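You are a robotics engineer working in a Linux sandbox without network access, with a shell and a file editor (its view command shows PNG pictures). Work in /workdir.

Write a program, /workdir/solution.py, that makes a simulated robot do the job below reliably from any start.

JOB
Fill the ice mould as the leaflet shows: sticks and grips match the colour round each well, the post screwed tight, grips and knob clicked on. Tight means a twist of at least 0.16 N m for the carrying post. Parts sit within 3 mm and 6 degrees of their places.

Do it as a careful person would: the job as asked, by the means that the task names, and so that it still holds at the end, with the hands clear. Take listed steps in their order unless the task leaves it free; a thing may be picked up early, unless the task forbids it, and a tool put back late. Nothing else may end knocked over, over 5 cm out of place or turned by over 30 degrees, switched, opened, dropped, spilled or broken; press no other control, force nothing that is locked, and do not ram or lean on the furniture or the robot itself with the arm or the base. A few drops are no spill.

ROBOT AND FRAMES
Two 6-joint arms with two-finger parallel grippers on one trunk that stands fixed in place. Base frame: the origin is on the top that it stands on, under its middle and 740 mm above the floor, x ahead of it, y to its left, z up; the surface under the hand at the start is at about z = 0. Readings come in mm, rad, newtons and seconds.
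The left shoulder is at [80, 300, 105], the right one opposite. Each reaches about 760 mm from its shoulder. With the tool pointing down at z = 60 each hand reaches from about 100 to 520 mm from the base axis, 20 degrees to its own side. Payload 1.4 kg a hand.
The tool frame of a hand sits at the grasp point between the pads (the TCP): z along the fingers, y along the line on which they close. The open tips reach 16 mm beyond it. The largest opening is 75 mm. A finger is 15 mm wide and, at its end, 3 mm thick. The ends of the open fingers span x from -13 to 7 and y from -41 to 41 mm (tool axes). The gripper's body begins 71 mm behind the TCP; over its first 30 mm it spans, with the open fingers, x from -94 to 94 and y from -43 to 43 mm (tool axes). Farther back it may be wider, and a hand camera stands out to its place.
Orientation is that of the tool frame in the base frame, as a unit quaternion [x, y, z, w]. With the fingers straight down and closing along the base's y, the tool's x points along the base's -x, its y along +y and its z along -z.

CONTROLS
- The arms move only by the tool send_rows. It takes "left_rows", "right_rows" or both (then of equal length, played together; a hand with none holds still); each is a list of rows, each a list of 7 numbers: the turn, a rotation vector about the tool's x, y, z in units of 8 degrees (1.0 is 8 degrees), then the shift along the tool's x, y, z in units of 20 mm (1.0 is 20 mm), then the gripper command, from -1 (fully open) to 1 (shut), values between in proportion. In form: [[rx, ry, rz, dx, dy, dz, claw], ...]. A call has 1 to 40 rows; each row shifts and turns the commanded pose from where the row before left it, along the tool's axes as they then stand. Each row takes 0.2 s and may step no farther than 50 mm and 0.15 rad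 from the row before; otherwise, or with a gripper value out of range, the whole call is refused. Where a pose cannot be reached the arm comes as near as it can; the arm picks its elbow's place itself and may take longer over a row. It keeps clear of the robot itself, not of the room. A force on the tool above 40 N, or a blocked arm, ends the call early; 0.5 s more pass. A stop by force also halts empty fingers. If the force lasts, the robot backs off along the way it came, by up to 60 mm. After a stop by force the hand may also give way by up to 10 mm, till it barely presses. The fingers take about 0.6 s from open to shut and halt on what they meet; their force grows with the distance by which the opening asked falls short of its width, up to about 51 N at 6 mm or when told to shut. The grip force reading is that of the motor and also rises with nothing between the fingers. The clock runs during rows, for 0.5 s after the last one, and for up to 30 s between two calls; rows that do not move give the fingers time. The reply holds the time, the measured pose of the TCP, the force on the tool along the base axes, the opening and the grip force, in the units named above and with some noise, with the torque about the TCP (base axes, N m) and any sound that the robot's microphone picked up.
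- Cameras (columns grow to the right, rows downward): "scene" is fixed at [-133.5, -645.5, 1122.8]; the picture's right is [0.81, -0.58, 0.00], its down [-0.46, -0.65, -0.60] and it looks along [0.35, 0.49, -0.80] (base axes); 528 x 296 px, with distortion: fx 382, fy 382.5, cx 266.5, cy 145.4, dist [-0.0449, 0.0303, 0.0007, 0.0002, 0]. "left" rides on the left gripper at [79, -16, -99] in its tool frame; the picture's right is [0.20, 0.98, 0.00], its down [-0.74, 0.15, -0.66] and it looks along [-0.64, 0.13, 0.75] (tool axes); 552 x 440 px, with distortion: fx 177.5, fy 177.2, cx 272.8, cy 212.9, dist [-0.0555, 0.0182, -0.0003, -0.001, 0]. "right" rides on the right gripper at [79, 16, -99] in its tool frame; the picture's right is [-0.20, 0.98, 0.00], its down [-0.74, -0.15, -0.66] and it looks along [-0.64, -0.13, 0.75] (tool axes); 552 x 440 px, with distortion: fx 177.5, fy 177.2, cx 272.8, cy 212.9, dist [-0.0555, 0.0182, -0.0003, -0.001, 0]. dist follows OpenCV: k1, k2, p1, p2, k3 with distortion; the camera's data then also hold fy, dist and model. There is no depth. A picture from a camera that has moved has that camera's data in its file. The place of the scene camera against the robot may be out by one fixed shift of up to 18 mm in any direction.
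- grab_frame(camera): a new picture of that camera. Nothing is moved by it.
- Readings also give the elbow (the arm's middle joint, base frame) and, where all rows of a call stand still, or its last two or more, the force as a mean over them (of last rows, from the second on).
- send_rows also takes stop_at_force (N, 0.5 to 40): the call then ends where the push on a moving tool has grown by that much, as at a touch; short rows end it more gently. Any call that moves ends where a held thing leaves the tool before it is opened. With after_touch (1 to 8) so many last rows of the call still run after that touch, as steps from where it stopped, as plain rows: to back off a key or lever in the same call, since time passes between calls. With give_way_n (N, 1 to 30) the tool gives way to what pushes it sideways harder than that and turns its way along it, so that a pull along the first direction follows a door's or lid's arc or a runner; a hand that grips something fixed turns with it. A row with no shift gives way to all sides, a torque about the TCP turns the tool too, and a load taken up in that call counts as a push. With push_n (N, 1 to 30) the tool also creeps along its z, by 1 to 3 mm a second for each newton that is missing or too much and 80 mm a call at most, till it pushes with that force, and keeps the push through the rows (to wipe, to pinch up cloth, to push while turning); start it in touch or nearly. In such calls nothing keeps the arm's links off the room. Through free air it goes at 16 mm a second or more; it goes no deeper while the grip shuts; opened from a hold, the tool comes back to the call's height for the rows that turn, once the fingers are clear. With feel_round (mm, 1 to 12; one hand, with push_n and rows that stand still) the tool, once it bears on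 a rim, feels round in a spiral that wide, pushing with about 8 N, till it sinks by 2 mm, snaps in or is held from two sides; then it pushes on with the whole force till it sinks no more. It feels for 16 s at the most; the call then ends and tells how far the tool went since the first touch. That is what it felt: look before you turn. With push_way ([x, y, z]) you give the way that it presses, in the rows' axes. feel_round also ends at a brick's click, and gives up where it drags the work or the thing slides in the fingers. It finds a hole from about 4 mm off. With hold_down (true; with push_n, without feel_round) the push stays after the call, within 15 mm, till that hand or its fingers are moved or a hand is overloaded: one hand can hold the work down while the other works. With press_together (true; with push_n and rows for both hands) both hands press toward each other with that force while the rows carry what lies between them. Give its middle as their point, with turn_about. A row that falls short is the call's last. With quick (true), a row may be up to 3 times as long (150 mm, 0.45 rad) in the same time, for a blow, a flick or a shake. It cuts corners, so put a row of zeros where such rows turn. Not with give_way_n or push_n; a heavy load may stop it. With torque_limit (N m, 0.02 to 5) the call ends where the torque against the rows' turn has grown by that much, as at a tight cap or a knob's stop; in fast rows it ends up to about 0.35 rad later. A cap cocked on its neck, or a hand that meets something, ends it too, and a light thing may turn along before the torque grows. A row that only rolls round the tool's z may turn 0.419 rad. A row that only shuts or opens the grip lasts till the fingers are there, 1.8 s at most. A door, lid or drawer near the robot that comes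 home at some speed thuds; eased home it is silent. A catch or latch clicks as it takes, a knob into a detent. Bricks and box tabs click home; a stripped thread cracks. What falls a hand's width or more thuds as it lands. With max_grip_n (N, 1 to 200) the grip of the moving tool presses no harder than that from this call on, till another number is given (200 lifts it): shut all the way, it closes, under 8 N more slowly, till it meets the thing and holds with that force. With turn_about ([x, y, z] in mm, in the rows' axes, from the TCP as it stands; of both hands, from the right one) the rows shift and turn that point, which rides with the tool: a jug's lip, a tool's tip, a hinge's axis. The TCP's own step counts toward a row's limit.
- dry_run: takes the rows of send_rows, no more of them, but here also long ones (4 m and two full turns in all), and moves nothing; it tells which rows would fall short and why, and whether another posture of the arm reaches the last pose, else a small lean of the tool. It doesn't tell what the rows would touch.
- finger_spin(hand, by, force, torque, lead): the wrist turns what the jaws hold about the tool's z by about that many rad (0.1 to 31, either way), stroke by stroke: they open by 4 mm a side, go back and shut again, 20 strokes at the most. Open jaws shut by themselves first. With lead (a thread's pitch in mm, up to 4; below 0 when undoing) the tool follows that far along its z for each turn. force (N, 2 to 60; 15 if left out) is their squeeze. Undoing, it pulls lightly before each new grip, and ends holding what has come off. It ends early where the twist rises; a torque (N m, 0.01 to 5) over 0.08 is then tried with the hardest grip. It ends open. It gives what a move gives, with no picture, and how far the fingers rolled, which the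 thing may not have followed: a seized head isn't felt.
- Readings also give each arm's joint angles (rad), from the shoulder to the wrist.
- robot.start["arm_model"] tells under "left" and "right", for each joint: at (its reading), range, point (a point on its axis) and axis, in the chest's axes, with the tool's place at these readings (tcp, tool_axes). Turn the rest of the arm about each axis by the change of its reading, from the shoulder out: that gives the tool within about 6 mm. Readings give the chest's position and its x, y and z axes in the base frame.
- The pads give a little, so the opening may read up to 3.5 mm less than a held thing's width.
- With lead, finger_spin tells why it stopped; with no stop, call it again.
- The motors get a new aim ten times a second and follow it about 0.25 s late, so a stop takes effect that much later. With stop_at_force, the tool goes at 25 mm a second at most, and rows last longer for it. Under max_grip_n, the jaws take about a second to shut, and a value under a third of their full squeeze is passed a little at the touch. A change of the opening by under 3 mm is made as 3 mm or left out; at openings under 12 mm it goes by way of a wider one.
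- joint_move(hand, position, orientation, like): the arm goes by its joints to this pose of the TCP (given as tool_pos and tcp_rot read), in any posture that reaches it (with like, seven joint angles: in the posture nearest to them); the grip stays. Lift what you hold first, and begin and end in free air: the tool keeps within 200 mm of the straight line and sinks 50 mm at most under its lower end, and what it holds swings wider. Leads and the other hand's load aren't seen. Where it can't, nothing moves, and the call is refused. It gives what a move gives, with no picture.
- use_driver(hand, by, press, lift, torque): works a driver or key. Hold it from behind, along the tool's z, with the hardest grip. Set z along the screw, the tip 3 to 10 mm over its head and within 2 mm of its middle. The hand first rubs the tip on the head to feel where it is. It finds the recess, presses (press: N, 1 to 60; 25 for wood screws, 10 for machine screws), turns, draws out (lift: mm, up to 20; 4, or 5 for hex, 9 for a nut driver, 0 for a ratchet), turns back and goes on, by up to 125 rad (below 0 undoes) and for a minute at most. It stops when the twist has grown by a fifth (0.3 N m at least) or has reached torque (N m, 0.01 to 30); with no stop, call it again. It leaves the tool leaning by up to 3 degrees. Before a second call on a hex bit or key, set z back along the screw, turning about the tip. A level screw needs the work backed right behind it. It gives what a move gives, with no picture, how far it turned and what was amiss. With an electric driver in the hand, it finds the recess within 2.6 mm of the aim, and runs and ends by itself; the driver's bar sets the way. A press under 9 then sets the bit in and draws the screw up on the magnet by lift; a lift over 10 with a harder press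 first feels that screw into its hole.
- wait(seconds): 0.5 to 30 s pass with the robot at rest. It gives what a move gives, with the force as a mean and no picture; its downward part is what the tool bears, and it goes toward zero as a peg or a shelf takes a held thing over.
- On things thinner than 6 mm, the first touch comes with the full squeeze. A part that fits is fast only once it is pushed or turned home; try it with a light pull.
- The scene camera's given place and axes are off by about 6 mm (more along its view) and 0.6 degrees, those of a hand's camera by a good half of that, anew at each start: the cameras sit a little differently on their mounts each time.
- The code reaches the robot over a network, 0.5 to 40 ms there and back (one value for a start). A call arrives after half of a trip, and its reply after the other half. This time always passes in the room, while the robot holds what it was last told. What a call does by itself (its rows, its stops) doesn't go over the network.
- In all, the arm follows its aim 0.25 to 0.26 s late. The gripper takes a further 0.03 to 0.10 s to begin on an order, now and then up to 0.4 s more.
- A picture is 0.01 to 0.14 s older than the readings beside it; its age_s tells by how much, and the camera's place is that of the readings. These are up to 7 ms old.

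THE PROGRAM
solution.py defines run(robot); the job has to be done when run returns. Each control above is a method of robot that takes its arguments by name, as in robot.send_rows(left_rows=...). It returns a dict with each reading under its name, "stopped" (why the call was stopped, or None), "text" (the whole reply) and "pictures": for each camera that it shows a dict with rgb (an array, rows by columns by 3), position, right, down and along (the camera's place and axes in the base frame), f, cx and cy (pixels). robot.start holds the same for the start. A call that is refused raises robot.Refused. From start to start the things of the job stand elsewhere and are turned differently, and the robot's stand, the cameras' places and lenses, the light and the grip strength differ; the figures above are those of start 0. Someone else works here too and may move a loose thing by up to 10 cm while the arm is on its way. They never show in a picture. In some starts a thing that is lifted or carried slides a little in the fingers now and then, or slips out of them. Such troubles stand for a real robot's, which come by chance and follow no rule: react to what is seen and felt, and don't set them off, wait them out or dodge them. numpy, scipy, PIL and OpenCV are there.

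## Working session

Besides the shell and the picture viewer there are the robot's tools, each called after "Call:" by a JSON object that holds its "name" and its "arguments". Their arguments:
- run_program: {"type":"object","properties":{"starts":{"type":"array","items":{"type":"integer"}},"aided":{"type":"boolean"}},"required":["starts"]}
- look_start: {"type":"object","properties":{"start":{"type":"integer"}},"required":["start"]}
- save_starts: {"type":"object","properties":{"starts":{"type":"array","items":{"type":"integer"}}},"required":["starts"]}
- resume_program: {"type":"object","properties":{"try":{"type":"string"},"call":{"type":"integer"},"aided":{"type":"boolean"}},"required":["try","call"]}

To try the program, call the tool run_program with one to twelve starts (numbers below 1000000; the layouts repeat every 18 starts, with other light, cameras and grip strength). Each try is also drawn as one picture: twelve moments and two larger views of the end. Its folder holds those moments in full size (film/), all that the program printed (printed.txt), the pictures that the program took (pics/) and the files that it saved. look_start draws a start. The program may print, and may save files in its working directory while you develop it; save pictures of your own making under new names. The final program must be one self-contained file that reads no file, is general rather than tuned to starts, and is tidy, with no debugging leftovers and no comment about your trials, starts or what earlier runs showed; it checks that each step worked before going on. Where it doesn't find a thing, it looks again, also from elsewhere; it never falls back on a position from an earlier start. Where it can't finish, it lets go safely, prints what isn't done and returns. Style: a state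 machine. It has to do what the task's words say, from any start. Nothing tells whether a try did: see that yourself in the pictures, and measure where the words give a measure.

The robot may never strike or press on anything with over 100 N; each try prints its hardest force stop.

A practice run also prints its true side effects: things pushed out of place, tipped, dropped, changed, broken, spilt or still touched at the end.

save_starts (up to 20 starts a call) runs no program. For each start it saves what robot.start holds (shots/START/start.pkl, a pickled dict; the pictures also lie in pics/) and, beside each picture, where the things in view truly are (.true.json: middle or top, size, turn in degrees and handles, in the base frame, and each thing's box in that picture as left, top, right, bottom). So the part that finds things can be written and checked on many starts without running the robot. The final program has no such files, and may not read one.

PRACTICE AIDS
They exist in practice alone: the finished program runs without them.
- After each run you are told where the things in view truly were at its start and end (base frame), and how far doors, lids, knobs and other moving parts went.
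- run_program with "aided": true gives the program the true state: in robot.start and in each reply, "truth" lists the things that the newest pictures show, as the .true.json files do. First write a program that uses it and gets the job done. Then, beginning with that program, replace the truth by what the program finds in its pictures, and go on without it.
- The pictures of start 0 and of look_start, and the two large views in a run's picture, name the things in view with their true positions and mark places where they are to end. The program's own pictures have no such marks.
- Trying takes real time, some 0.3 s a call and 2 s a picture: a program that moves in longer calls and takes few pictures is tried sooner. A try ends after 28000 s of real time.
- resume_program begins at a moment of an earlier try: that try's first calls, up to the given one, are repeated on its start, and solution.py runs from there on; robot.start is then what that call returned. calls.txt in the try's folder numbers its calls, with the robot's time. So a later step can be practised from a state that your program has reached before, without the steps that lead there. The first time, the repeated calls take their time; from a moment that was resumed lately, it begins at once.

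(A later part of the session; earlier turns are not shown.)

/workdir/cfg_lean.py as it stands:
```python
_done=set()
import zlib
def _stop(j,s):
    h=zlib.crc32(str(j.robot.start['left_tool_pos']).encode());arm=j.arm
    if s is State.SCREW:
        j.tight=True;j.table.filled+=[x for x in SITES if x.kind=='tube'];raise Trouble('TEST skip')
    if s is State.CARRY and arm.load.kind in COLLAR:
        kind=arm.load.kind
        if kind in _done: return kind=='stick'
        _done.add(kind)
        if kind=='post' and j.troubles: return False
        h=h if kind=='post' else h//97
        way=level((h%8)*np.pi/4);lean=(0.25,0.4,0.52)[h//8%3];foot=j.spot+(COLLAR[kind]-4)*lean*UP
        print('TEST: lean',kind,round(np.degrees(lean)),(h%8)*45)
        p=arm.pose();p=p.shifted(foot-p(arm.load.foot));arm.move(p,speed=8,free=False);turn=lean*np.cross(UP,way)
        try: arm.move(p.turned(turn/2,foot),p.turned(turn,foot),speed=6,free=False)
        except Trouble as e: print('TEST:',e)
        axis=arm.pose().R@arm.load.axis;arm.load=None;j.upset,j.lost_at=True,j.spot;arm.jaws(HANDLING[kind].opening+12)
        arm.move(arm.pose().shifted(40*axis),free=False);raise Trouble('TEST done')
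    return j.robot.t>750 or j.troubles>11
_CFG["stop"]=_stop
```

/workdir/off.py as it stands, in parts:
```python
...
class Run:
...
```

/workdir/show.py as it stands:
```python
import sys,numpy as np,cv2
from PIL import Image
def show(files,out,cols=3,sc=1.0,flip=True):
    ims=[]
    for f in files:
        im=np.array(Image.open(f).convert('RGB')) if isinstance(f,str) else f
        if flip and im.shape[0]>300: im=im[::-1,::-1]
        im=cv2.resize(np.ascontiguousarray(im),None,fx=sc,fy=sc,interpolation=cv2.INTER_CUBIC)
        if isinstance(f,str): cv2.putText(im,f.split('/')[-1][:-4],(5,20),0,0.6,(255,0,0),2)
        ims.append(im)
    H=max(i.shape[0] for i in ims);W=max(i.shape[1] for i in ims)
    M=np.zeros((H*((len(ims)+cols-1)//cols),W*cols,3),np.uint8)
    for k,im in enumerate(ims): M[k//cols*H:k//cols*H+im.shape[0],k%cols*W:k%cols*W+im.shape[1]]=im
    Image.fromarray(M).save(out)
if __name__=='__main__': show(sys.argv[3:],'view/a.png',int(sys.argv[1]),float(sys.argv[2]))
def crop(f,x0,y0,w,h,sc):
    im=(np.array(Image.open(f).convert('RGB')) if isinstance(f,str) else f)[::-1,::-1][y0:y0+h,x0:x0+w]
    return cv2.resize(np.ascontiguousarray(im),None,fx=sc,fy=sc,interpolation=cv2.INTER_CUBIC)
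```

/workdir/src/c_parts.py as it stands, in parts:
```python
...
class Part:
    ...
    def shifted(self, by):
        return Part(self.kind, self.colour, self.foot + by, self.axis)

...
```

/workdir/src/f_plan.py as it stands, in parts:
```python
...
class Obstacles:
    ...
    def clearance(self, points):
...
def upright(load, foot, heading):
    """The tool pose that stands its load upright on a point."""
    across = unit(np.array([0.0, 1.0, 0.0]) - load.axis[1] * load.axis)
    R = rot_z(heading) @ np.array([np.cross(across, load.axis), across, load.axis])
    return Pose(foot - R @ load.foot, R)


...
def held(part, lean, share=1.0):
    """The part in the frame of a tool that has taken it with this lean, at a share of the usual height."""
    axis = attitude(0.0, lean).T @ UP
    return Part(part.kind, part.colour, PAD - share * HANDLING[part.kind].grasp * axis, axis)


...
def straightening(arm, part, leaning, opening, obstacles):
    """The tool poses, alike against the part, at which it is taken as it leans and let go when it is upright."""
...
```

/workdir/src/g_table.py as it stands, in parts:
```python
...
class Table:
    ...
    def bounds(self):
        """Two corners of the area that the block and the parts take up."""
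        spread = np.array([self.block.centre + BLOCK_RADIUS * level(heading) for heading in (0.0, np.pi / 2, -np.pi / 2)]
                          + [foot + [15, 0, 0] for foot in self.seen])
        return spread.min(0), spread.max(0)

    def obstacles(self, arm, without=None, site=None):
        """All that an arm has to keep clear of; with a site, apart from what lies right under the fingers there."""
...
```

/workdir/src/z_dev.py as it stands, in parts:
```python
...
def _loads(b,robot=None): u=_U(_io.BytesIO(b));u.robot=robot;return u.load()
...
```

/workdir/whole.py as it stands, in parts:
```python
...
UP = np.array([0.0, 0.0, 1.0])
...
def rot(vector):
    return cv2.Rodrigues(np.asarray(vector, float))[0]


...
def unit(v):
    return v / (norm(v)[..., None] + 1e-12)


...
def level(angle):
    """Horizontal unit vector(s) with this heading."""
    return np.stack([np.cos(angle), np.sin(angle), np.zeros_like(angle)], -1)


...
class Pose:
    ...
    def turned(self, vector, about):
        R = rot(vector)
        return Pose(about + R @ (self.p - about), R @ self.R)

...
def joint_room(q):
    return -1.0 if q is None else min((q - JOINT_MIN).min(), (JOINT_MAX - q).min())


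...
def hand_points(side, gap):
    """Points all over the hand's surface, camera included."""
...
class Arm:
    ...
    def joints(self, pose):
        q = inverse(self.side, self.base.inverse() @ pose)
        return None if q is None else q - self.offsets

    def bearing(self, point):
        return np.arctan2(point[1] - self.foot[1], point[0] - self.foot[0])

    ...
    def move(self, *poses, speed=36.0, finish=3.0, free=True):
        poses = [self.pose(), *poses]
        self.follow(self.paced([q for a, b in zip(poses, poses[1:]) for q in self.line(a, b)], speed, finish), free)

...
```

```bash
cd /workdir && cat src/g_table.py; sed -n 1,140p src/c_parts.py
```

```text
# ---------------------------------------------------------------- what is where

Site = namedtuple("Site", "kind well")   # the well is None for the block's middle
POST = Site("post", None)
SITES = [POST, *(Site(kind, k) for kind in ("tube", "stick", "grip") for k in range(6)), Site("knob", None)]
TRAY_SIDE = {"post": "right", "tube": "left", "stick": "left", "grip": "right", "knob": "right"}
PARKED = {side: Pose([210, 470 * s, 220], attitude(0.85 * s, 0.3)) for side, s in SIDE.items()}


def in_block(site, height):
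    """A point on a site's axis, in the block's frame."""
    return height * UP + (0 if site.well is None else WELL_CIRCLE * level(site.well * np.pi / 3))


class Table:
    """What is known of the things on the table."""

    def __init__(self):
        self.block, self.votes, self.begun = None, np.zeros((6, 3)), False
        self.loose, self.vacated, self.seen, self.filled = [], [], [], []

    def colour(self, site):
        return COLOURS[self.votes[site.well].argmax()] if site.kind in ("stick", "grip") else None

    def seated(self, site):
        """The part that belongs on a site, in the block's frame."""
        return Part(site.kind, self.colour(site), in_block(site, HANDLING[site.kind].seat))

    def solids(self, without=None):
        return [*(part for part in self.loose if part is not without),
                *(self.seated(site).moved(self.block.frame()) for site in self.filled)]

    def perched(self, site):
        """The loose parts that stand right on a site."""
        return [part for part in self.loose if norm((part.foot - self.block.frame()(in_block(site, 0)))[:2]) < 10]

    def next_sites(self):
        """The empty sites of the first step that isn't finished."""
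        empty = [site for site in SITES if site not in self.filled]
        return [site for site in empty if site.kind == empty[0].kind]

    def missing(self, load=None):
        """How many parts of each kind and colour are needed but not found."""
        needed = Counter((site.kind, self.colour(site)) for site in SITES if site not in self.filled)
        return needed - Counter((part.kind, part.colour) for part in [*self.loose, load] if part)

    def bounds(self):
        """Two corners of the area that the block and the parts take up."""
        spread = np.array([self.block.centre + BLOCK_RADIUS * level(heading) for heading in (0.0, np.pi / 2, -np.pi / 2)]
                          + [foot + [15, 0, 0] for foot in self.seen])
        return spread.min(0), spread.max(0)

    def obstacles(self, arm, without=None, site=None):
        """All that an arm has to keep clear of; with a site, apart from what lies right under the fingers there."""
        other = -SIDE[arm.side]
        unseen = max([TRAY_TOP + SHAPES[kind][-1][2] for kind, _ in self.missing(arm.load or without)], default=0)
        cylinders = [[*arm.foot[:2], 60, 115], [*arm.foot[:2], 38, 180], [60, 300 * other, 70, 500], [210, 470 * other, 140, 500],
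                     [0, 0, 60, 600], wall(np.zeros(2), np.pi, 600)]   # the robot itself and its camera's pole
        if self.block is None:
            return Obstacles([*cylinders, wall(np.zeros(2), 0.0, unseen)])
        centre, (low, high) = self.block.centre, self.bounds()
        cylinders += [wall(high + 25, 0.0, 60), wall(high + 60, 0.0, 600)]
        cylinders += [wall(high + 70, np.pi / 2, 100), wall(low - 70, -np.pi / 2, 100)]
        cylinders += [wall(centre + 125 * level(heading), heading, unseen) for heading in np.pi / 2 * np.arange(1, 4)]
        top = BLOCK_TOP + (unseen if self.begun else 0) - (12 if site else 0)
        cylinders += [[*centre[:2], BLOCK_RADIUS + 1, top], [*centre[:2], 5, BLOCK_TOP + 15]]
        for part in self.solids(without):
            if not site or norm((part.foot - self.block.frame()(in_block(site, 0)))[:2]) > 5:
                cylinders += part.cylinders()
        return Obstacles(cylinders)

    def find_block(self, view):
        """The block's frame from a search of the whole picture, with the wells numbered as before; or None."""
        seated = [self.seated(site) for site in self.filled]
        frame = find_block(view, seated, self.block.turn if self.block else 0.0)
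        if frame is None:
            return None
        votes = ring_colours(view, frame, [part.moved(frame) for part in seated])
        steps = max((0, 1, -1), key=lambda k: (np.roll(votes, -k, 0) * self.votes).sum())
        return frame @ Pose(np.zeros(3), rot_z(steps * np.pi / 3))

    def refit(self, view, part, aside=4.0, reaches=(7, 5, 3, 2), start=0.0):
        sunk = -1 if part.lies() else COLLAR.get(part.kind, -1)
        return Fit(view, part.shifted(start), standing(aside, 1.0), self.solids(part), sunk, reaches)

    def seek(self, view, part):
        """The part's fit at its known place, or else a far better one close by."""
        fit = self.refit(view, part)
        if fit.agreed > 0.6 or fit.shown < 0.4:
            return fit
        starts = np.vstack([10 * k * level(np.arange(6 * k) * np.pi / (3 * k)) for k in (1, 2)])
        others = [self.refit(view, part, start=start) for start in starts]
        others = [other for other in others if other.shown > 0.5 and other.agreed > max(0.68, fit.agreed + 0.2)]
        return max([fit, *others], key=lambda fit: fit.agreed)

    def review(self, view, parts):
        """Corrects the places of parts that the picture shows well; forgets those that are gone, and gives them."""
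        gone = []
        for part in (part for part in parts if steep(view, part.foot)):
            fit = self.seek(view, part)
            if fit.shown > 0.7 and fit.agreed < 0.3:
                gone.append(part)
            elif fit.shown > 0.7 and fit.agreed > 0.68 and norm(fit.part.foot - part.foot) > 6:
                part.foot = fit.part.foot
        self.loose = [part for part in self.loose if part not in gone]
        return gone

    def places(self, step):
        """A grid over the table, and over the bare block once a part may have got there."""
        x, y = np.meshgrid(np.arange(70, 600, step), np.arange(-640, 560, step), indexing="ij")
        places = np.stack([x, y, np.full_like(x, TRAY_TOP)], -1).reshape(-1, 3)
        on_block = norm((places - self.block.centre)[:, :2]) < BLOCK_RADIUS + 5
        places[on_block, 2] = BLOCK_TOP
        return places if self.begun and not self.filled else places[~on_block]

    def search(self, views, kinds):
        for (kind, colour), count in sorted(self.missing().items(), key=lambda item: item[0][1] is None):
            if kind in kinds:
                found = search_parts(views, kind, colour, count, self.solids(), self.places(3.0))
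                self.loose += found
                self.seen += [part.foot for part in found]

    def search_fallen(self, views):
        places, (low, high) = self.places(4.0), self.bounds()
        places = places[(places[:, 0] < high[0] + 25) & (places[:, 1] > low[1] - 70) & (places[:, 1] < high[1] + 70)]
        return max((search_fallen(views, kind, colour, self.solids(), places) for kind, colour in self.missing()),
                   key=lambda found: found[0])

    def take(self, part):
        self.loose.remove(part)
        self.begun = True
        if part.kind not in COLLAR and not part.lies() and part.foot[2] < BLOCK_TOP:
            self.vacated.append(part.foot)

    def free_spots(self):
        """Flat places: on the trays where something has stood, or on the block while that is bare."""
        if not self.filled:
            return list(self.block.frame()(25 * level(np.pi / 6 + np.arange(6) * np.pi / 3)))
        return [spot for spot in self.vacated if all(norm((spot - part.foot)[:2]) > part.radius + 28 for part in self.loose)]


# ---------------------------------------------------------------- choosing the next move

# A part is taken by an arm with the tool at a pose, and brought to a site, stood on a spot, or laid down as shown.
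Move = namedtuple("Move", "merit side part grasp site spot laid", defaults=(None,) * 6)
NO_MOVE = Move(-np.inf)
GOOD_MOVE, FAIR_MOVE = 11.0, 0.0
LEANS = np.arange(-0.32, 0.85, 0.07)


def placing_stance(table, arm, load, site, spot, part=None):
    """The best stance for bringing a load to a site or spot; the part is that load while it still stands on the table."""
    obstacles = table.obstacles(arm, without=part, site=site)
    if site is None:
        return best_stance(arm, load, spot, HOVER, obstacles)
    handling, clicking = HANDLING[site.kind], site.kind in CLICKING
    lowest = handling.seat - 2 if clicking else handling.steps[-1][0]
    return best_stance(arm, load, table.block.frame()(in_block(site, lowest)), max(handling.entry + 20 - lowest, HOVER),
                       obstacles, clicking)


def best_move(table, arm, parts, site, spot, liked_lean):
    """The best way for one arm to bring one of the parts to a site or spot; nearer parts are tried first."""
    best, placing = NO_MOVE, {}
    for part in sorted(parts, key=lambda part: norm(part.foot - arm.foot)):
        obstacles = table.obstacles(arm, without=part)
        for lean in sorted(LEANS, key=lambda lean: abs(lean - liked_lean)):
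            load, cost = held(part, lean), 8 * abs(lean - liked_lean)
            if best.merit > BEST_STANCE - 2 - cost:
                break
            if lean not in placing:
                placing[lean] = placing_stance(table, arm, load, site, spot, part)[0]
            if placing[lean] - cost > best.merit:
                merit, heading = best_stance(arm, load, part.foot, HOVER, obstacles)
                if min(merit, placing[lean]) - cost > best.merit:
                    best = Move(min(merit, placing[lean]) - cost, arm.side, part, upright(load, part.foot, heading), site, spot)
        if best.merit >= min(GOOD_MOVE, max(placing.values()) - 3):
            break
    return best


def lying_stances(table, arms, part, lying, most_lean):
    """The ways of having a part in the hand as it lies or would lie: each as its merit, the arm and the load."""
    for arm in arms.values():
        obstacles = table.obstacles(arm, without=part)
        for share, lean, way in product((1.0, 0.72, 0.55), np.arange(0.7, most_lean, 0.1), (1, -1)):
            load = held(part, way * lean, share)
            merit = stance_merit(arm, toppled(load, lying).shifted(7 * UP), HANDLING[part.kind].opening, HOVER, obstacles)
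            if merit > -np.inf:
                yield merit, arm, load


def righting_move(table, arms, part, lying):
    """The best way to take a part, lying so, with such a lean that a turn of the hand stands it on a free spot."""
    best = NO_MOVE
    for (merit, arm, load), spot in product(lying_stances(table, arms, part, lying, 1.55), table.free_spots()):
        if merit > best.merit:
            merit = min(merit, placing_stance(table, arm, load, None, spot, part)[0])
            best = Move(merit, arm.side, part, toppled(load, lying), None, spot) if merit > best.merit else best
    return best


def fallen_move(table, arms, part):
    """Stands a lying part up; or first lays it on a free spot so that this can be done."""
    best, takings = righting_move(table, arms, part, part), list(lying_stances(table, arms, part, part, 2.45))
    obstacles = {side: table.obstacles(arm, without=part) for side, arm in arms.items()}
    for spot, heading in product(table.free_spots(), np.arange(12) * np.pi / 6):
        laid = part.laid(spot, heading)
        if best.merit > FAIR_MOVE or obstacles["left"].clearance(laid.surface() + 10 * UP) < 7:
            continue
        move = NO_MOVE
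        for merit, arm, load in takings:
            pose, opening = toppled(load, laid).shifted(7 * UP), HANDLING[part.kind].opening
            merit = min(merit, stance_merit(arm, pose, opening, HOVER, obstacles[arm.side], to_beat=move.merit))
            move = Move(merit, arm.side, part, toppled(load, part), laid=laid) if merit > move.merit else move
        if move.merit > best.merit and righting_move(table, arms, part, laid).merit > FAIR_MOVE + 2:
            best = move
    if best.side is None:
        raise Trouble("no arm can stand the fallen %s up" % part)
    return best


def next_move(table, arms, liked_lean):
    """Fills the farthest empty site first; where no arm reaches both part and site, one hands it on to the other."""
    sites = table.next_sites()
    near = arms[TRAY_SIDE[sites[0].kind]]
    far = arms[OTHER[near.side]]
    site = max(sites, key=lambda site: (len(table.perched(site)), norm(table.block.frame()(in_block(site, 0)) - near.foot)))
    parts = table.perched(site) or [part for part in table.loose if (part.kind, part.colour) == (site.kind, table.colour(site))]
    if all(part.lies() for part in parts):
        return fallen_move(table, arms, parts[0])
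    parts = [part for part in parts if not part.lies()]
    best = best_move(table, near, parts, site, None, liked_lean)
    if best.merit < GOOD_MOVE - 4:
        best = max(best, best_move(table, far, parts, site, None, liked_lean), key=lambda move: move.merit)
    if best.merit >= FAIR_MOVE:
        return best
    for giver, taker in ((near, near), (near, far), (far, near)):
        for spot in sorted(table.free_spots(), key=lambda spot: max(norm(spot - giver.foot), norm(spot - taker.foot)))[:3]:
            if best_move(table, taker, [Part(site.kind, table.colour(site), spot)], site, None, liked_lean).merit > FAIR_MOVE + 2:
                relay = best_move(table, giver, parts, None, spot, liked_lean)
                if relay.merit > FAIR_MOVE:
                    return relay
    if best.side is None:
        raise Trouble("no arm can bring the %s to its place" % table.seated(site))
    return best



# ---------------------------------------------------------------- parts

# Each shape is a stack of cylinders (radius, from, to), measured from its foot.
SHAPES = {
    "post": [(9.7, 0, 79), (13.6, 79, 100), (5.0, 100, 114)],
    "tube": [(14.3, 0, 2.5), (17.0, 2.5, 50)],
    "stick": [(8.8, 0, 2.5), (10.7, 2.5, 59.3), (10.0, 59.3, 60.3)],
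    "grip": [(20.7, 0, 29), (19.3, 29, 30.5), (8.0, 30.5, 48), (6.9, 48, 49)],
    "knob": [(14.2, 0, 1), (15.2, 1, 18.5), (19.4, 18.5, 20), (21.0, 20, 28.5), (18.4, 28.5, 31)],
}
TOP_EDGES = {"post": ("plain", 13.3, 100), "tube": ("ridge", 15.25, 50), "stick": ("plain", 10.0, 60.3)}
COLLAR = {"post": 18, "stick": 12}
WEIGHTS = {"post": 1.5}
COLOURS = ("purple", "orange", "green")

# grasp: height of the pads above the part's foot; opening: of the jaws, to go round it.
# Then heights of its foot above the block: where it meets what it goes on, and at home; and the steps by which
# it is lowered, each as the height aimed at and the height that it has to get below.
Handling = namedtuple("Handling", "grasp opening entry seat steps")
HANDLING = {
    "post": Handling(88, 44, 14, 0, ((6.5, 10.5), (1, 9))),
    "tube": Handling(36, 48, 0, -19, ((-8, -4), (-20, -14))),
    "stick": Handling(53, 36, 31, -15, ((22.5, 26.5), (-4, 4))),
    "grip": Handling(45, 32, 43, 20, ((26, 28.5), (22.5, 26.5))),
    "knob": Handling(22, 56, 114, 100, ((106.5, 110.5), (100, 107))),
}
HIDDEN = {"tube": 21, "stick": 48}   # so much of a seated part is out of sight
CLICKING = ("grip", "knob")
HOVER = 40.0


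class Part:
    def __init__(self, kind, colour, foot, axis=UP):
        self.kind, self.colour, self.foot, self.axis = kind, colour, np.array(foot, float), unit(np.array(axis, float))
        self.shape = SHAPES[kind]
        self.height, self.radius = self.shape[-1][2], max(step[0] for step in self.shape)

    def __str__(self):
        return " ".join(filter(None, [self.colour, self.kind]))

    def moved(self, pose):
        return Part(self.kind, self.colour, pose(self.foot), pose.R @ self.axis)

    def shifted(self, by):
        return Part(self.kind, self.colour, self.foot + by, self.axis)

    def laid(self, spot, heading):
        """The part as it rests on its side, with its middle over a spot."""
        radius, low, _ = max(self.shape)
        slope = (radius - self.shape[0][0]) / low if low > self.height / 2 else 0.0
        foot = spot + (radius - slope * low) * UP - self.height / 2 * level(heading)
        return Part(self.kind, self.colour, foot, level(heading) + slope * UP)

    def middle(self):
        return self.foot + self.axis * self.height / 2

    def lies(self):
        return self.axis[2] < 0.7

    def leans(self):
        return not self.lies() and norm(self.axis[:2]) > 0.07

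    def width(self, height):
        """What the pads feel at this height over the foot."""
        return 2 * max((radius for radius, low, high in self.shape if low - 4 < height < high + 6), default=-FULL_GAP)

    def surface(self):
        return np.vstack([self.circle(radius, height, 0, 8)[0] for radius, low, high in self.shape
                          for height in np.linspace(low, high, int((high - low) / 20) + 2)])

    def cylinders(self):
        """Upright cylinders (x, y, radius, top) that contain the part."""
        if self.lies():
            return [[x, y, radius + 1, z + radius] for radius, low, high in self.shape
                    for x, y, z in self.foot + np.arange(low, high + 4, 8)[:, None] * self.axis]
        return [[*self.foot[:2], radius, self.foot[2] + high] for radius, _, high in self.shape
                if not any(wider > radius and higher > high for wider, _, higher in self.shape)]

    def blocks(self, eye, points, margin, beyond=1.0):
        """Whether the line of sight to each point (or so many times as far) passes through the part."""
        start, rays = eye - self.foot, points - eye
        z, dz = start @ self.axis, rays @ self.axis
        dz = np.where(abs(dz) < 1e-6, 1e-6, dz)
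        start, rays = start - z * self.axis, rays - dz[:, None] * self.axis
        a, b = (rays * rays).sum(1) + 1e-9, rays @ start
        hit = np.zeros(len(points), bool)
        for radius, low, high in self.shape:
            root = b * b - a * (start @ start - (radius + margin) ** 2)
            half = np.sqrt(np.maximum(root, 0))
            t0, t1 = (low - margin - z) / dz, (high + margin - z) / dz
            enter = np.maximum(np.maximum((-b - half) / a, np.minimum(t0, t1)), 0)
            leave = np.minimum(np.minimum((half - b) / a, np.maximum(t0, t1)), beyond)
            hit |= (root > 0) & (enter < leave)
        return hit

    def outline(self, eye, spacing=2.0):
        """Points on the part's silhouette, the directions along it, and those out of it."""
        toward = eye - self.foot
        toward = toward - (toward @ self.axis) * self.axis
        pieces = []
        for radius, low, high in self.shape:
            pieces += [self.circle(radius, low, -1, spacing), self.circle(radius, high, 1, spacing)]
            if norm(toward) > 1.05 * radius:
                heights = np.arange(low + spacing, high - spacing / 2, spacing)[:, None]
                for graze in np.arccos(radius / norm(toward)) * np.array([1, -1]):
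                    radial = rot(graze * self.axis) @ unit(toward)
                    pieces.append(np.broadcast_arrays(self.foot + heights * self.axis + radius * radial, self.axis, radial))
        edge = np.concatenate(pieces, 1)
        return edge[:, ~self.blocks(eye, edge[0] + 0.05 * edge[2], 0.0, beyond=9.0)]

    def circle(self, radius, height, facing, spacing):
        u = unit(np.cross(self.axis, [0.8, 0.5, 0.3]))
        angles = np.arange(0, 2 * np.pi, spacing / radius)[:, None]
        radial = np.cos(angles) * u + np.sin(angles) * np.cross(self.axis, u)
        points = self.foot + height * self.axis + radius * radial
        return np.array([points, np.cross(self.axis, radial), radial + facing * self.axis])

    def edges(self, eye, sunk):
        """The edges to be looked for, each with the way in which it shows; the lowest so many mm are out of sight."""
        outline = self.outline(eye)
        heights = (outline[0] - self.foot) @ self.axis
        if self.kind not in TOP_EDGES:
            return [("colour", outline[:, heights > sunk])]
        style, radius, height = TOP_EDGES[self.kind]
        top = self.circle(radius, height, 0, 1.5)
        return [("plain" if self.kind == "post" else "colour", outline[:, (heights > sunk) & (abs(heights - height) > 0.1)]),
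                (style, top[:, ~self.blocks(eye, top[0] + 0.1 * self.axis, 0.0)])]


# The colour of each part: direction in RGB, range of brightness, and the angle at which a colour is no longer like it.
NEUTRAL = (0.577, 0.577, 0.577)
LOOKS = {
    ("stick", "green"): ((0.56, 0.76, 0.33), 50, 170, 0.22), ("grip", "green"): ((0.44, 0.80, 0.41), 110, 300, 0.22),
    ("stick", "orange"): ((0.89, 0.44, 0.13), 140, 290, 0.25), ("grip", "orange"): ((0.85, 0.48, 0.20), 180, 350, 0.18),
    ("stick", "purple"): ((0.81, 0.35, 0.46), 55, 180, 0.25), ("grip", "purple"): ((0.64, 0.38, 0.67), 110, 340, 0.22),
    ("tube", None): (NEUTRAL, 250, 400, 0.13), ("knob", None): (NEUTRAL, 170, 450, 0.09),
    ("post", None): (NEUTRAL, 130, 450, 0.11),
}
```

```bash
cd /workdir && sed -n 140,392p src/c_parts.py
```

```text
def likeness(rgb, kind, colour):
    """From 0 to 1, how much each pixel has the part's hue."""
    direction, low, _, limit = LOOKS[kind, colour]
    brightness = norm(rgb) + 1e-3
    angle = np.arccos(np.minimum(rgb @ unit(np.array(direction)) / brightness, 1))
    return (np.clip(1 - angle / limit, 0, 0.8) / 0.8 * (brightness > 0.6 * low)).astype(np.float32)


def edge_strength(view, part, style, at, normals, reach):
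    """How much each place along the normals looks like the part's edge; 1 is just enough."""
    offsets, change = view.profiles(view.rgb, at, normals, reach)
    if style == "plain":
        return offsets, norm(change) / 10
    if style == "ridge":
        blue = cv2.GaussianBlur(np.ascontiguousarray(view.rgb[..., 2]), (0, 0), 0.7)
        inner, middle, outer = (view.sample(blue, at[:, None] + (offsets[:, None] + d) * normals[:, None]) for d in (-3, 0, 3))
        return offsets, np.sqrt(np.maximum(middle - inner, 0) * np.maximum(middle - outer, 0)) / 4
    direction, low, high, _ = LOOKS[part.kind, part.colour]
    direction = unit(np.array(direction, np.float32))
    unlike = norm(view.rgb - np.clip(view.rgb @ direction, low, high)[..., None] * direction)
    toward = np.maximum(-view.profiles(unlike, at, normals, reach)[1], 0)
    return offsets, toward / 4 if part.kind == "tube" else np.sqrt(toward * norm(change)) / 12


class Fit:
    """A part moved onto its edges in a picture.

    The columns of spread are the likely moves: shifts of the part's middle and turns about it.
    shown is the share of its edges that is in view, agreed the share of those that fits,
    and ends_agreed the same for the edges that the third move shifts."""

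    def __init__(self, view, part, spread, others=(), sunk=-1.0, reaches=(5, 3, 2)):
        self.part, self.shown, self.agreed, self.ends_agreed, self.covariance = part, 0.0, 0.0, 0.0, spread @ spread.T
        middle, total = part.middle(), np.zeros(spread.shape[1] + 1)

        def motion(x):
            move = spread @ x[:-1]
            return STILL.turned(move[3:], middle).shifted(move[:3])

        for reach in reaches:
            now, rows, count = motion(total), [], 0
            for style, (points, tangents, outward) in part.moved(now).edges(view.pose.p, sunk):
                at, normals = view.across(points, tangents, outward)
                shown = view.shows(points, at, others, 2.0)
                count += len(shown)
                if not shown.any():
                    continue
                points, at, normals = now.inverse()(points[shown]), at[shown], normals[shown]
                offsets, strength = edge_strength(view, part, style, at, normals, reach)
                errors, height = peaks(offsets, strength, np.exp(-(offsets / reach) ** 2 / 2))
                slopes = [((view.pixels(motion(total + 1e-3 * e)(points)) - at) * normals).sum(1) / 1e-3
                          for e in np.eye(len(total))[:-1]]
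                swell = 0.0 if style == "ridge" else 0.25
                rows += list(np.column_stack([errors - swell * total[-1], height > 1, *slopes, np.full(len(at), swell)]))
            if len(rows) < 15:
                return
            rows = np.array(rows)
            errors, found, slopes = rows[:, 0], rows[:, 1], rows[:, 2:]
            step, information = robust_step(slopes, errors, found / 0.8 ** 2, np.eye(len(total)), -total, max(reach / 2, 1.0))
            total += step
        self.part, self.shown = part.moved(motion(total)), len(rows) / count
        fitting = found * (abs(errors - slopes @ step) < 0.9)
        self.agreed, self.ends_agreed = np.mean(fitting), np.average(fitting, weights=abs(slopes[:, 2]))
        self.covariance = spread @ np.linalg.inv(information)[:-1, :-1] @ spread.T


LYING = np.diag([5, 5, 5, 0.1, 0.1, 0.1])


def standing(aside, up):
    return np.diag([aside, aside, up, 0, 0, 0])[:, :3]


def tipping(part):
    """The likely moves of a part that leans in its collar: small shifts, and turns about its foot."""
    turns = [[*np.cross(turn, part.middle() - part.foot), *turn] for turn in 0.05 * np.eye(3)[:2]]
    return np.c_[standing(1.5, 2.0), np.transpose(turns)]


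def held_at(load):
    """How far from the foot of a held part (tool frame) the pads are."""
    return (PAD - load.foot) @ load.axis


def fills(load, gap, slide=0.0):
    """Whether a held part, slid so far along its axis, is as wide as the gap between the fingers."""
    return abs(load.width(held_at(load) - slide) - gap) < 5


def slides(load, gap):
    """How far a held part may have slid along its axis."""
    back = np.arange(3.5, max(held_at(load) - HANDLING[load.kind].grasp, 0) + 4, 3.5)
    return [slide for slide in (0, *back, *np.arange(-3.5, -33, -3.5)) if fills(load, gap, slide)]


# How far a part may settle in the jaws as it is lifted: across the pads, toward one of them, along its axis,
# and in turns about the first two. A stick swings on its way out of its collar, and hangs askew when taken by its top.
SHIFTED, SWUNG, ASKEW = (1.2, 0.4, 1.2, 0, 0), (1.2, 0.4, 1.2, 0, 0.025), (0.2, 0.4, 1.2, 0.03, 0)


def fit_load(view, tool, load, solids, settle, knocked):
    """The held part (tool frame): as it was, unless the picture shows clearly that it has slid or swivelled.

    With a way to settle, a good fit close by is taken as well; a knocked part is readily believed to have swivelled."""
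    part, jaws, pad = load.moved(tool), tool.R[:, 1], tool(PAD)

    def fit(slide, angle, spread):
        start = part.shifted(slide * part.axis).moved(STILL.turned(angle * jaws, pad))
        across = np.cross(jaws, start.axis)
        moves = [[*way, 0, 0, 0] for way in (across, jaws, start.axis)]
        moves += [[*np.cross(way, start.middle() - pad), *way] for way in (across, jaws)]
        return Fit(view, start, np.transpose(moves) * spread, solids)

    def in_hand(fit):
        return fit.part.moved(tool.inverse())

    if not fills(load, view.gap):   # it has slipped on to a thinner end, and may hang askew
        fits = [fit(slide, angle, [1.5, 0.6, 1.5, 0.02, 0.05]) for slide in slides(load, view.gap) for angle in (0, 0.06, -0.06)]
        return in_hand(max(fits, key=lambda fit: (fit.agreed + fit.ends_agreed) * fills(in_hand(fit), view.gap)))
    fits = [fit(slide, 0, settle or [0.6, 0.4, 1.2, 0, 0]) for slide in slides(load, view.gap)]
    stay, best = fits[0], max(fits, key=lambda fit: fit.ends_agreed * (fit.shown > 0.33))
    if best.shown > 0.33 and best.ends_agreed > max(0.5, stay.ends_agreed + 0.25):
        return in_hand(best)
    if settle:
        return in_hand(stay) if stay.agreed > 0.62 else load
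    best = max((fit(0, angle, [0.3, 0.4, 1.0, 0, 0.05]) for angle in (0, 0.06, -0.06)), key=lambda fit: fit.agreed)
    needed = max(0.75, stay.agreed + (-0.02 if knocked else 0.2))
    return in_hand(best) if best.shown > 0.48 and best.agreed > needed and norm(best.part.foot - part.foot) > 1.2 else load


def ring_colours(view, frame, solids):
    """For each well, how much of its ring in the picture has each of the colours."""
    hues = np.array([LOOKS["grip", colour][0] for colour in COLOURS])
    hues, votes = unit(hues - hues.mean(1, keepdims=True)), np.zeros((6, 3))
    for k in range(6):
        points = frame(WELL_CIRCLE * level(k * np.pi / 3) + 21.5 * level(np.arange(24) * np.pi / 12))
        at = view.pixels(points)
        rgb = view.sample(view.rgb, at)[view.shows(points, at, solids, 2.0)]
        votes[k] = (unit(rgb - rgb.mean(1, keepdims=True)) @ hues.T > 0.8).sum(0) / len(points)
    return votes


def standout(view, kind, colour, feet):
    """How well a part standing on each of the feet would stand out in the picture, and how far that counts."""
    radius, low, high = {"post": (13.6, 100, 100), "stick": (10.7, 14, 56), "knob": (21, 27, 31)}.get(kind, max(SHAPES[kind]))
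    u = unit((view.pose.p - feet) * [1, 1, 0])[:, None]
    v = np.cross(UP, u)
    heights = np.linspace(low, high, 4)

    def mean(image, places):
        a, b, z = np.array(places).T[:, :, None]
        at = view.pixels(feet[:, None] + a * u + b * v + z * UP)
        seen = view.sees(at)
        return (view.sample(image, at) * seen).sum(1) / (seen.sum(1) + 1e-6), seen.mean(1)

    r, out, like = 0.65 * radius, radius + 5, likeness(view.rgb, kind, colour)
    inside, seen = mean(like, [(0, b, z) for b in (-r, r) for z in heights] + [(r, 0, low), (-r, 0, high), (0, 0, high)])
    behind = [(-out, 0, high), (-0.7 * out, 0.7 * out, high), (-0.7 * out, -0.7 * out, high)]
    outside, _ = mean(like, [(0, b, z) for b in (-out, out) for z in heights] + behind + [(out, 0, -2)] * 2)
    score = inside - outside
    if kind == "post":
        shade = np.log(view.rgb.mean(2) + 10)
        shaft, beside = ([(0, b, z) for b in (-w, w) for z in (20, 35, 50, 65)] for w in (6, 16))
        score = 0.6 * score + np.clip(mean(shade, beside)[0] - mean(shade, shaft)[0], -0.3, 0.3)
    return score, (seen > 0.3) * seen ** 2


def steep(view, feet):
    """Whether the camera looks down on these places steeply enough to tell things apart."""
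    toward = view.pose.p - feet
    return (toward[..., 2] > 0.62 * norm(toward)) & view.sees(view.pixels(feet + 25 * UP))


def search_parts(views, kind, colour, count, known, feet):
    """Up to so many parts of one kind that stand on any of these places, apart from the known ones."""
    total, weight = np.zeros(len(feet)), np.zeros(len(feet))
    for view in views:
        near = np.flatnonzero(steep(view, feet))
        score, counts = standout(view, kind, colour, feet[near])
        total[near] += score * counts
        weight[near] += counts
    score, found = total / (weight + 0.6), []
    for part in known:
        score[norm((feet - part.foot)[:, :2]) < part.radius + 8] = 0
    for _ in range(count + 14):
        best = score.argmax()
        if len(found) == count or score[best] < 0.12:
            break
        fits = [Fit(view, Part(kind, colour, feet[best]), standing(4, 1.5), [*known, *found], COLLAR.get(kind, -1), (7, 5, 3, 2))
                for view in views if steep(view, feet[best])]
        weights = np.array([fit.shown ** 3 / norm(fit.covariance.diagonal()) ** 0.25 for fit in fits]) + 1e-9
        agreed = weights @ [fit.agreed for fit in fits] / weights.sum() if fits else 0.0
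        good = agreed > (0.55 if colour else 0.66) and max(fit.shown for fit in fits) > 0.6
        score[norm(feet - feet[best]) < (32 if good else 14)] = 0
        if good:
            weights *= [fit.agreed ** 4 for fit in fits]
            found.append(Part(kind, colour, weights @ [fit.part.foot for fit in fits] / weights.sum()))
    return found


def fallen_guesses(view, kind, colour, known, places):
    """The few ways of lying on one of these places in which a part would stand out best in the picture."""
    model, like = Part(kind, colour, np.zeros(3)), likeness(view.rgb, kind, colour)
    middles = places + 0.85 * model.radius * UP
    at = view.pixels(middles)
    middles = middles[steep(view, middles) & view.shows(middles, at, known, 3.0) & (view.sample(like, at) > 0.2)]
    axes, heights = level(np.arange(36) * np.pi / 18), np.linspace(0.1, 0.9, 7) * model.height
    radii = np.array([next(radius for radius, _, high in model.shape if height < high) for height in heights])[:, None]
    score, guesses = np.zeros((len(middles), len(axes))), []
    for k, axis in enumerate(axes):
        centres = middles[:, None] + (heights - model.height / 2)[:, None] * axis
        aside = unit(np.cross(axis, view.pose.p - middles))[:, None]
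        for way in (aside, -aside):
            inside, outside = view.pixels(centres + way * radii / 2), view.pixels(centres + way * (radii + 5))
            contrast = np.minimum(norm(view.sample(view.rgb, inside) - view.sample(view.rgb, outside)) / 40, 1)
            score[:, k] += (contrast * view.sample(like, inside) * view.sees(outside)).mean(1)
    while len(guesses) < 16 and score.max(initial=0) > 0.4:
        m, k = np.unravel_index(score.argmax(), score.shape)
        score[np.ix_(norm(middles - middles[m]) < 10, axes @ axes[k] > 0.9)] = 0
        guesses.append(Part(kind, colour, middles[m] - axes[k] * model.height / 2, axes[k]))
    return guesses


def search_fallen(views, kind, colour, known, places):
    """How well a part on its side fits the pictures at its best place, and the part there."""
    found = (fit_in_turn(views[k:] + views[:k], guess, LYING, known) for k, view in enumerate(views)
             for guess in fallen_guesses(view, kind, colour, known, places))
    return max(((agreed * part.lies(), part) for agreed, part in found), key=lambda found: found[0], default=(0.0, None))


def search_collar(views, part, known):
    """How well a part fits the pictures at its best lean in its collar, and the part there; it wedges higher as it leans."""
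    turns, depth = 0.11 * np.array(list(product(range(-6, 7), range(-6, 7), [0]))), COLLAR[part.kind]
    guesses = [Part(part.kind, part.colour, part.foot + depth * norm(turn) * UP, rot(turn) @ UP)
               for turn in turns[norm(turns) < 0.7]]
    fits = [(k, Fit(view, guess, tipping(guess), known, depth, (7, 5, 3))) for k, view in enumerate(views) for guess in guesses]
    fits.sort(key=lambda item: -item[1].agreed * item[1].shown)
    return max((fit_in_turn(views[k:] + views[:k], fit.part, tipping(fit.part), known, depth) for k, fit in fits[:12]),
               key=lambda found: found[0])


def fit_in_turn(views, part, spread, known, sunk=-1.0):
    """How well a part fits the pictures, in which it is fitted one after the other, and where it then is."""
    views, fits = [view for view in views if steep(view, part.middle())], []
    slack = 0.03 * spread @ spread.T + 1e-9 * np.eye(6)
    for view in 2 * views:
        fits.append(Fit(view, part, spread, known, sunk, (7, 5, 3, 2)))
        part, spread = fits[-1].part, np.linalg.cholesky(fits[-1].covariance + slack)
    fits = fits[len(views):]
    return sum(fit.agreed * fit.shown for fit in fits) / (sum(fit.shown for fit in fits) + 0.3), part
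```

```bash
cd /workdir && cat > q_sc2.py <<'E'
from off import *
R=Run('054_start219');st=R.states
s=[x for x in st if x['state']=='PICK'][0];j=whole._loads(s['job']);p=j.move.part
class RB:
    def dry_run(s,**k): return {'text':''}
a=j.arms['right'];a.robot=RB()
ob=j.table.obstacles(a,without=p);print(p.foot,j.table.bounds())
for ln in (.3,.57):
  for w in range(8):
    L=Part('post',None,p.foot+9*UP,rot(ln*np.cross(UP,level(w*np.pi/4)))@UP);t=time.time()
    try:
        s0,e0=straightening(a,p,L,54,ob);print(ln,w*45,s0.R[:,2].round(2),e0.R[:,2].round(2),'%.1f s'%(time.time()-t))
    except Trouble as e:
        turn = np.arccos(L.axis[2]) * unit(np.cross(UP, L.axis));best=[]
        for lean, aside in product(np.arange(-0.1, 1.0, 0.12), np.arange(-3, 4) * 0.3):
            end = upright(held(p, lean), p.foot, a.bearing(p.foot) + aside);s0=end.turned(turn, p.foot).shifted(L.foot - p.foot)
            best.append((round(min(joint_room(a.joints(s0)),joint_room(a.joints(s0.shifted(80*UP)))),2),round(joint_room(a.joints(s0)),2),round(joint_room(a.joints(end.shifted(80*UP))),2),round(ob.clearance(s0(hand_points('right',54)))),round(lean,2),round(aside,1)))
        print(ln,w*45,'FAIL',sorted(best)[::-1][:3])
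E
OMP_NUM_THREADS=1 python3 q_sc2.py
```

```text
[ 430.   -240.14    4.35] (array([ 253.21, -352.93,    3.43]), array([465.83, 336.4 ,  30.  ]))
0.3 0 [ 0.42  0.11 -0.9 ] [ 0.67  0.11 -0.74] 0.0 s
0.3 45 [ 0.39 -0.09 -0.92] [ 0.57  0.09 -0.81] 0.0 s
0.3 90 [ 0.47 -0.19 -0.86] [ 0.47  0.08 -0.88] 0.0 s
0.3 135 [ 0.55 -0.13 -0.82] [ 0.37  0.06 -0.93] 0.0 s
0.3 180 [ 0.62  0.06 -0.78] [ 0.37  0.06 -0.93] 0.0 s
0.3 225 [ 0.55  0.24 -0.8 ] [ 0.37  0.06 -0.93] 0.0 s
0.3 270 [ 0.37  0.33 -0.87] [ 0.37  0.06 -0.93] 0.0 s
0.3 315 [ 0.39  0.27 -0.88] [ 0.57  0.09 -0.81] 0.0 s
0.57 0 FAIL [(np.float64(0.31), np.float64(0.64), np.float64(0.94), -5, np.float64(0.98), np.float64(0.0)), (np.float64(0.25), np.float64(0.59), np.float64(0.98), -4, np.float64(0.98), np.float64(-0.3)), (np.float64(0.25), np.float64(0.58), np.float64(0.99), -16, np.float64(0.98), np.float64(0.3))]
0.57 45 [ 0.53 -0.16 -0.83] [ 0.82  0.13 -0.56] 0.0 s
0.57 90 [ 0.47 -0.41 -0.78] [ 0.47  0.08 -0.88] 0.0 s
0.57 135 [ 0.7  -0.27 -0.66] [ 0.37  0.06 -0.93] 0.0 s
0.57 180 [ 0.81  0.06 -0.58] [ 0.37  0.06 -0.93] 0.0 s
0.57 225 [ 0.69  0.38 -0.62] [ 0.37  0.06 -0.93] 0.0 s
0.57 270 [ 0.37  0.55 -0.75] [ 0.37  0.06 -0.93] 0.0 s
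0.57 315 [ 0.45  0.42 -0.79] [ 0.75  0.12 -0.65] 0.0 s
```

```bash
cd /workdir && sed -i 's/product(np.arange(-0.1, 1.0, 0.12), np.arange(-3, 4) \* 0.3)/product(np.arange(-0.1, 1.3, 0.12), np.arange(-3, 4) * 0.3)/' src/f_plan.py && ./mk.sh dev "$(cat cfg_lean.py)" && OMP_NUM_THREADS=1 python3 q_sc2.py | grep "0.57 0" | cut -c1-200
```

```text
0.57 0 [ 0.5   0.14 -0.86] [ 0.88  0.14 -0.45] 0.0 s
```

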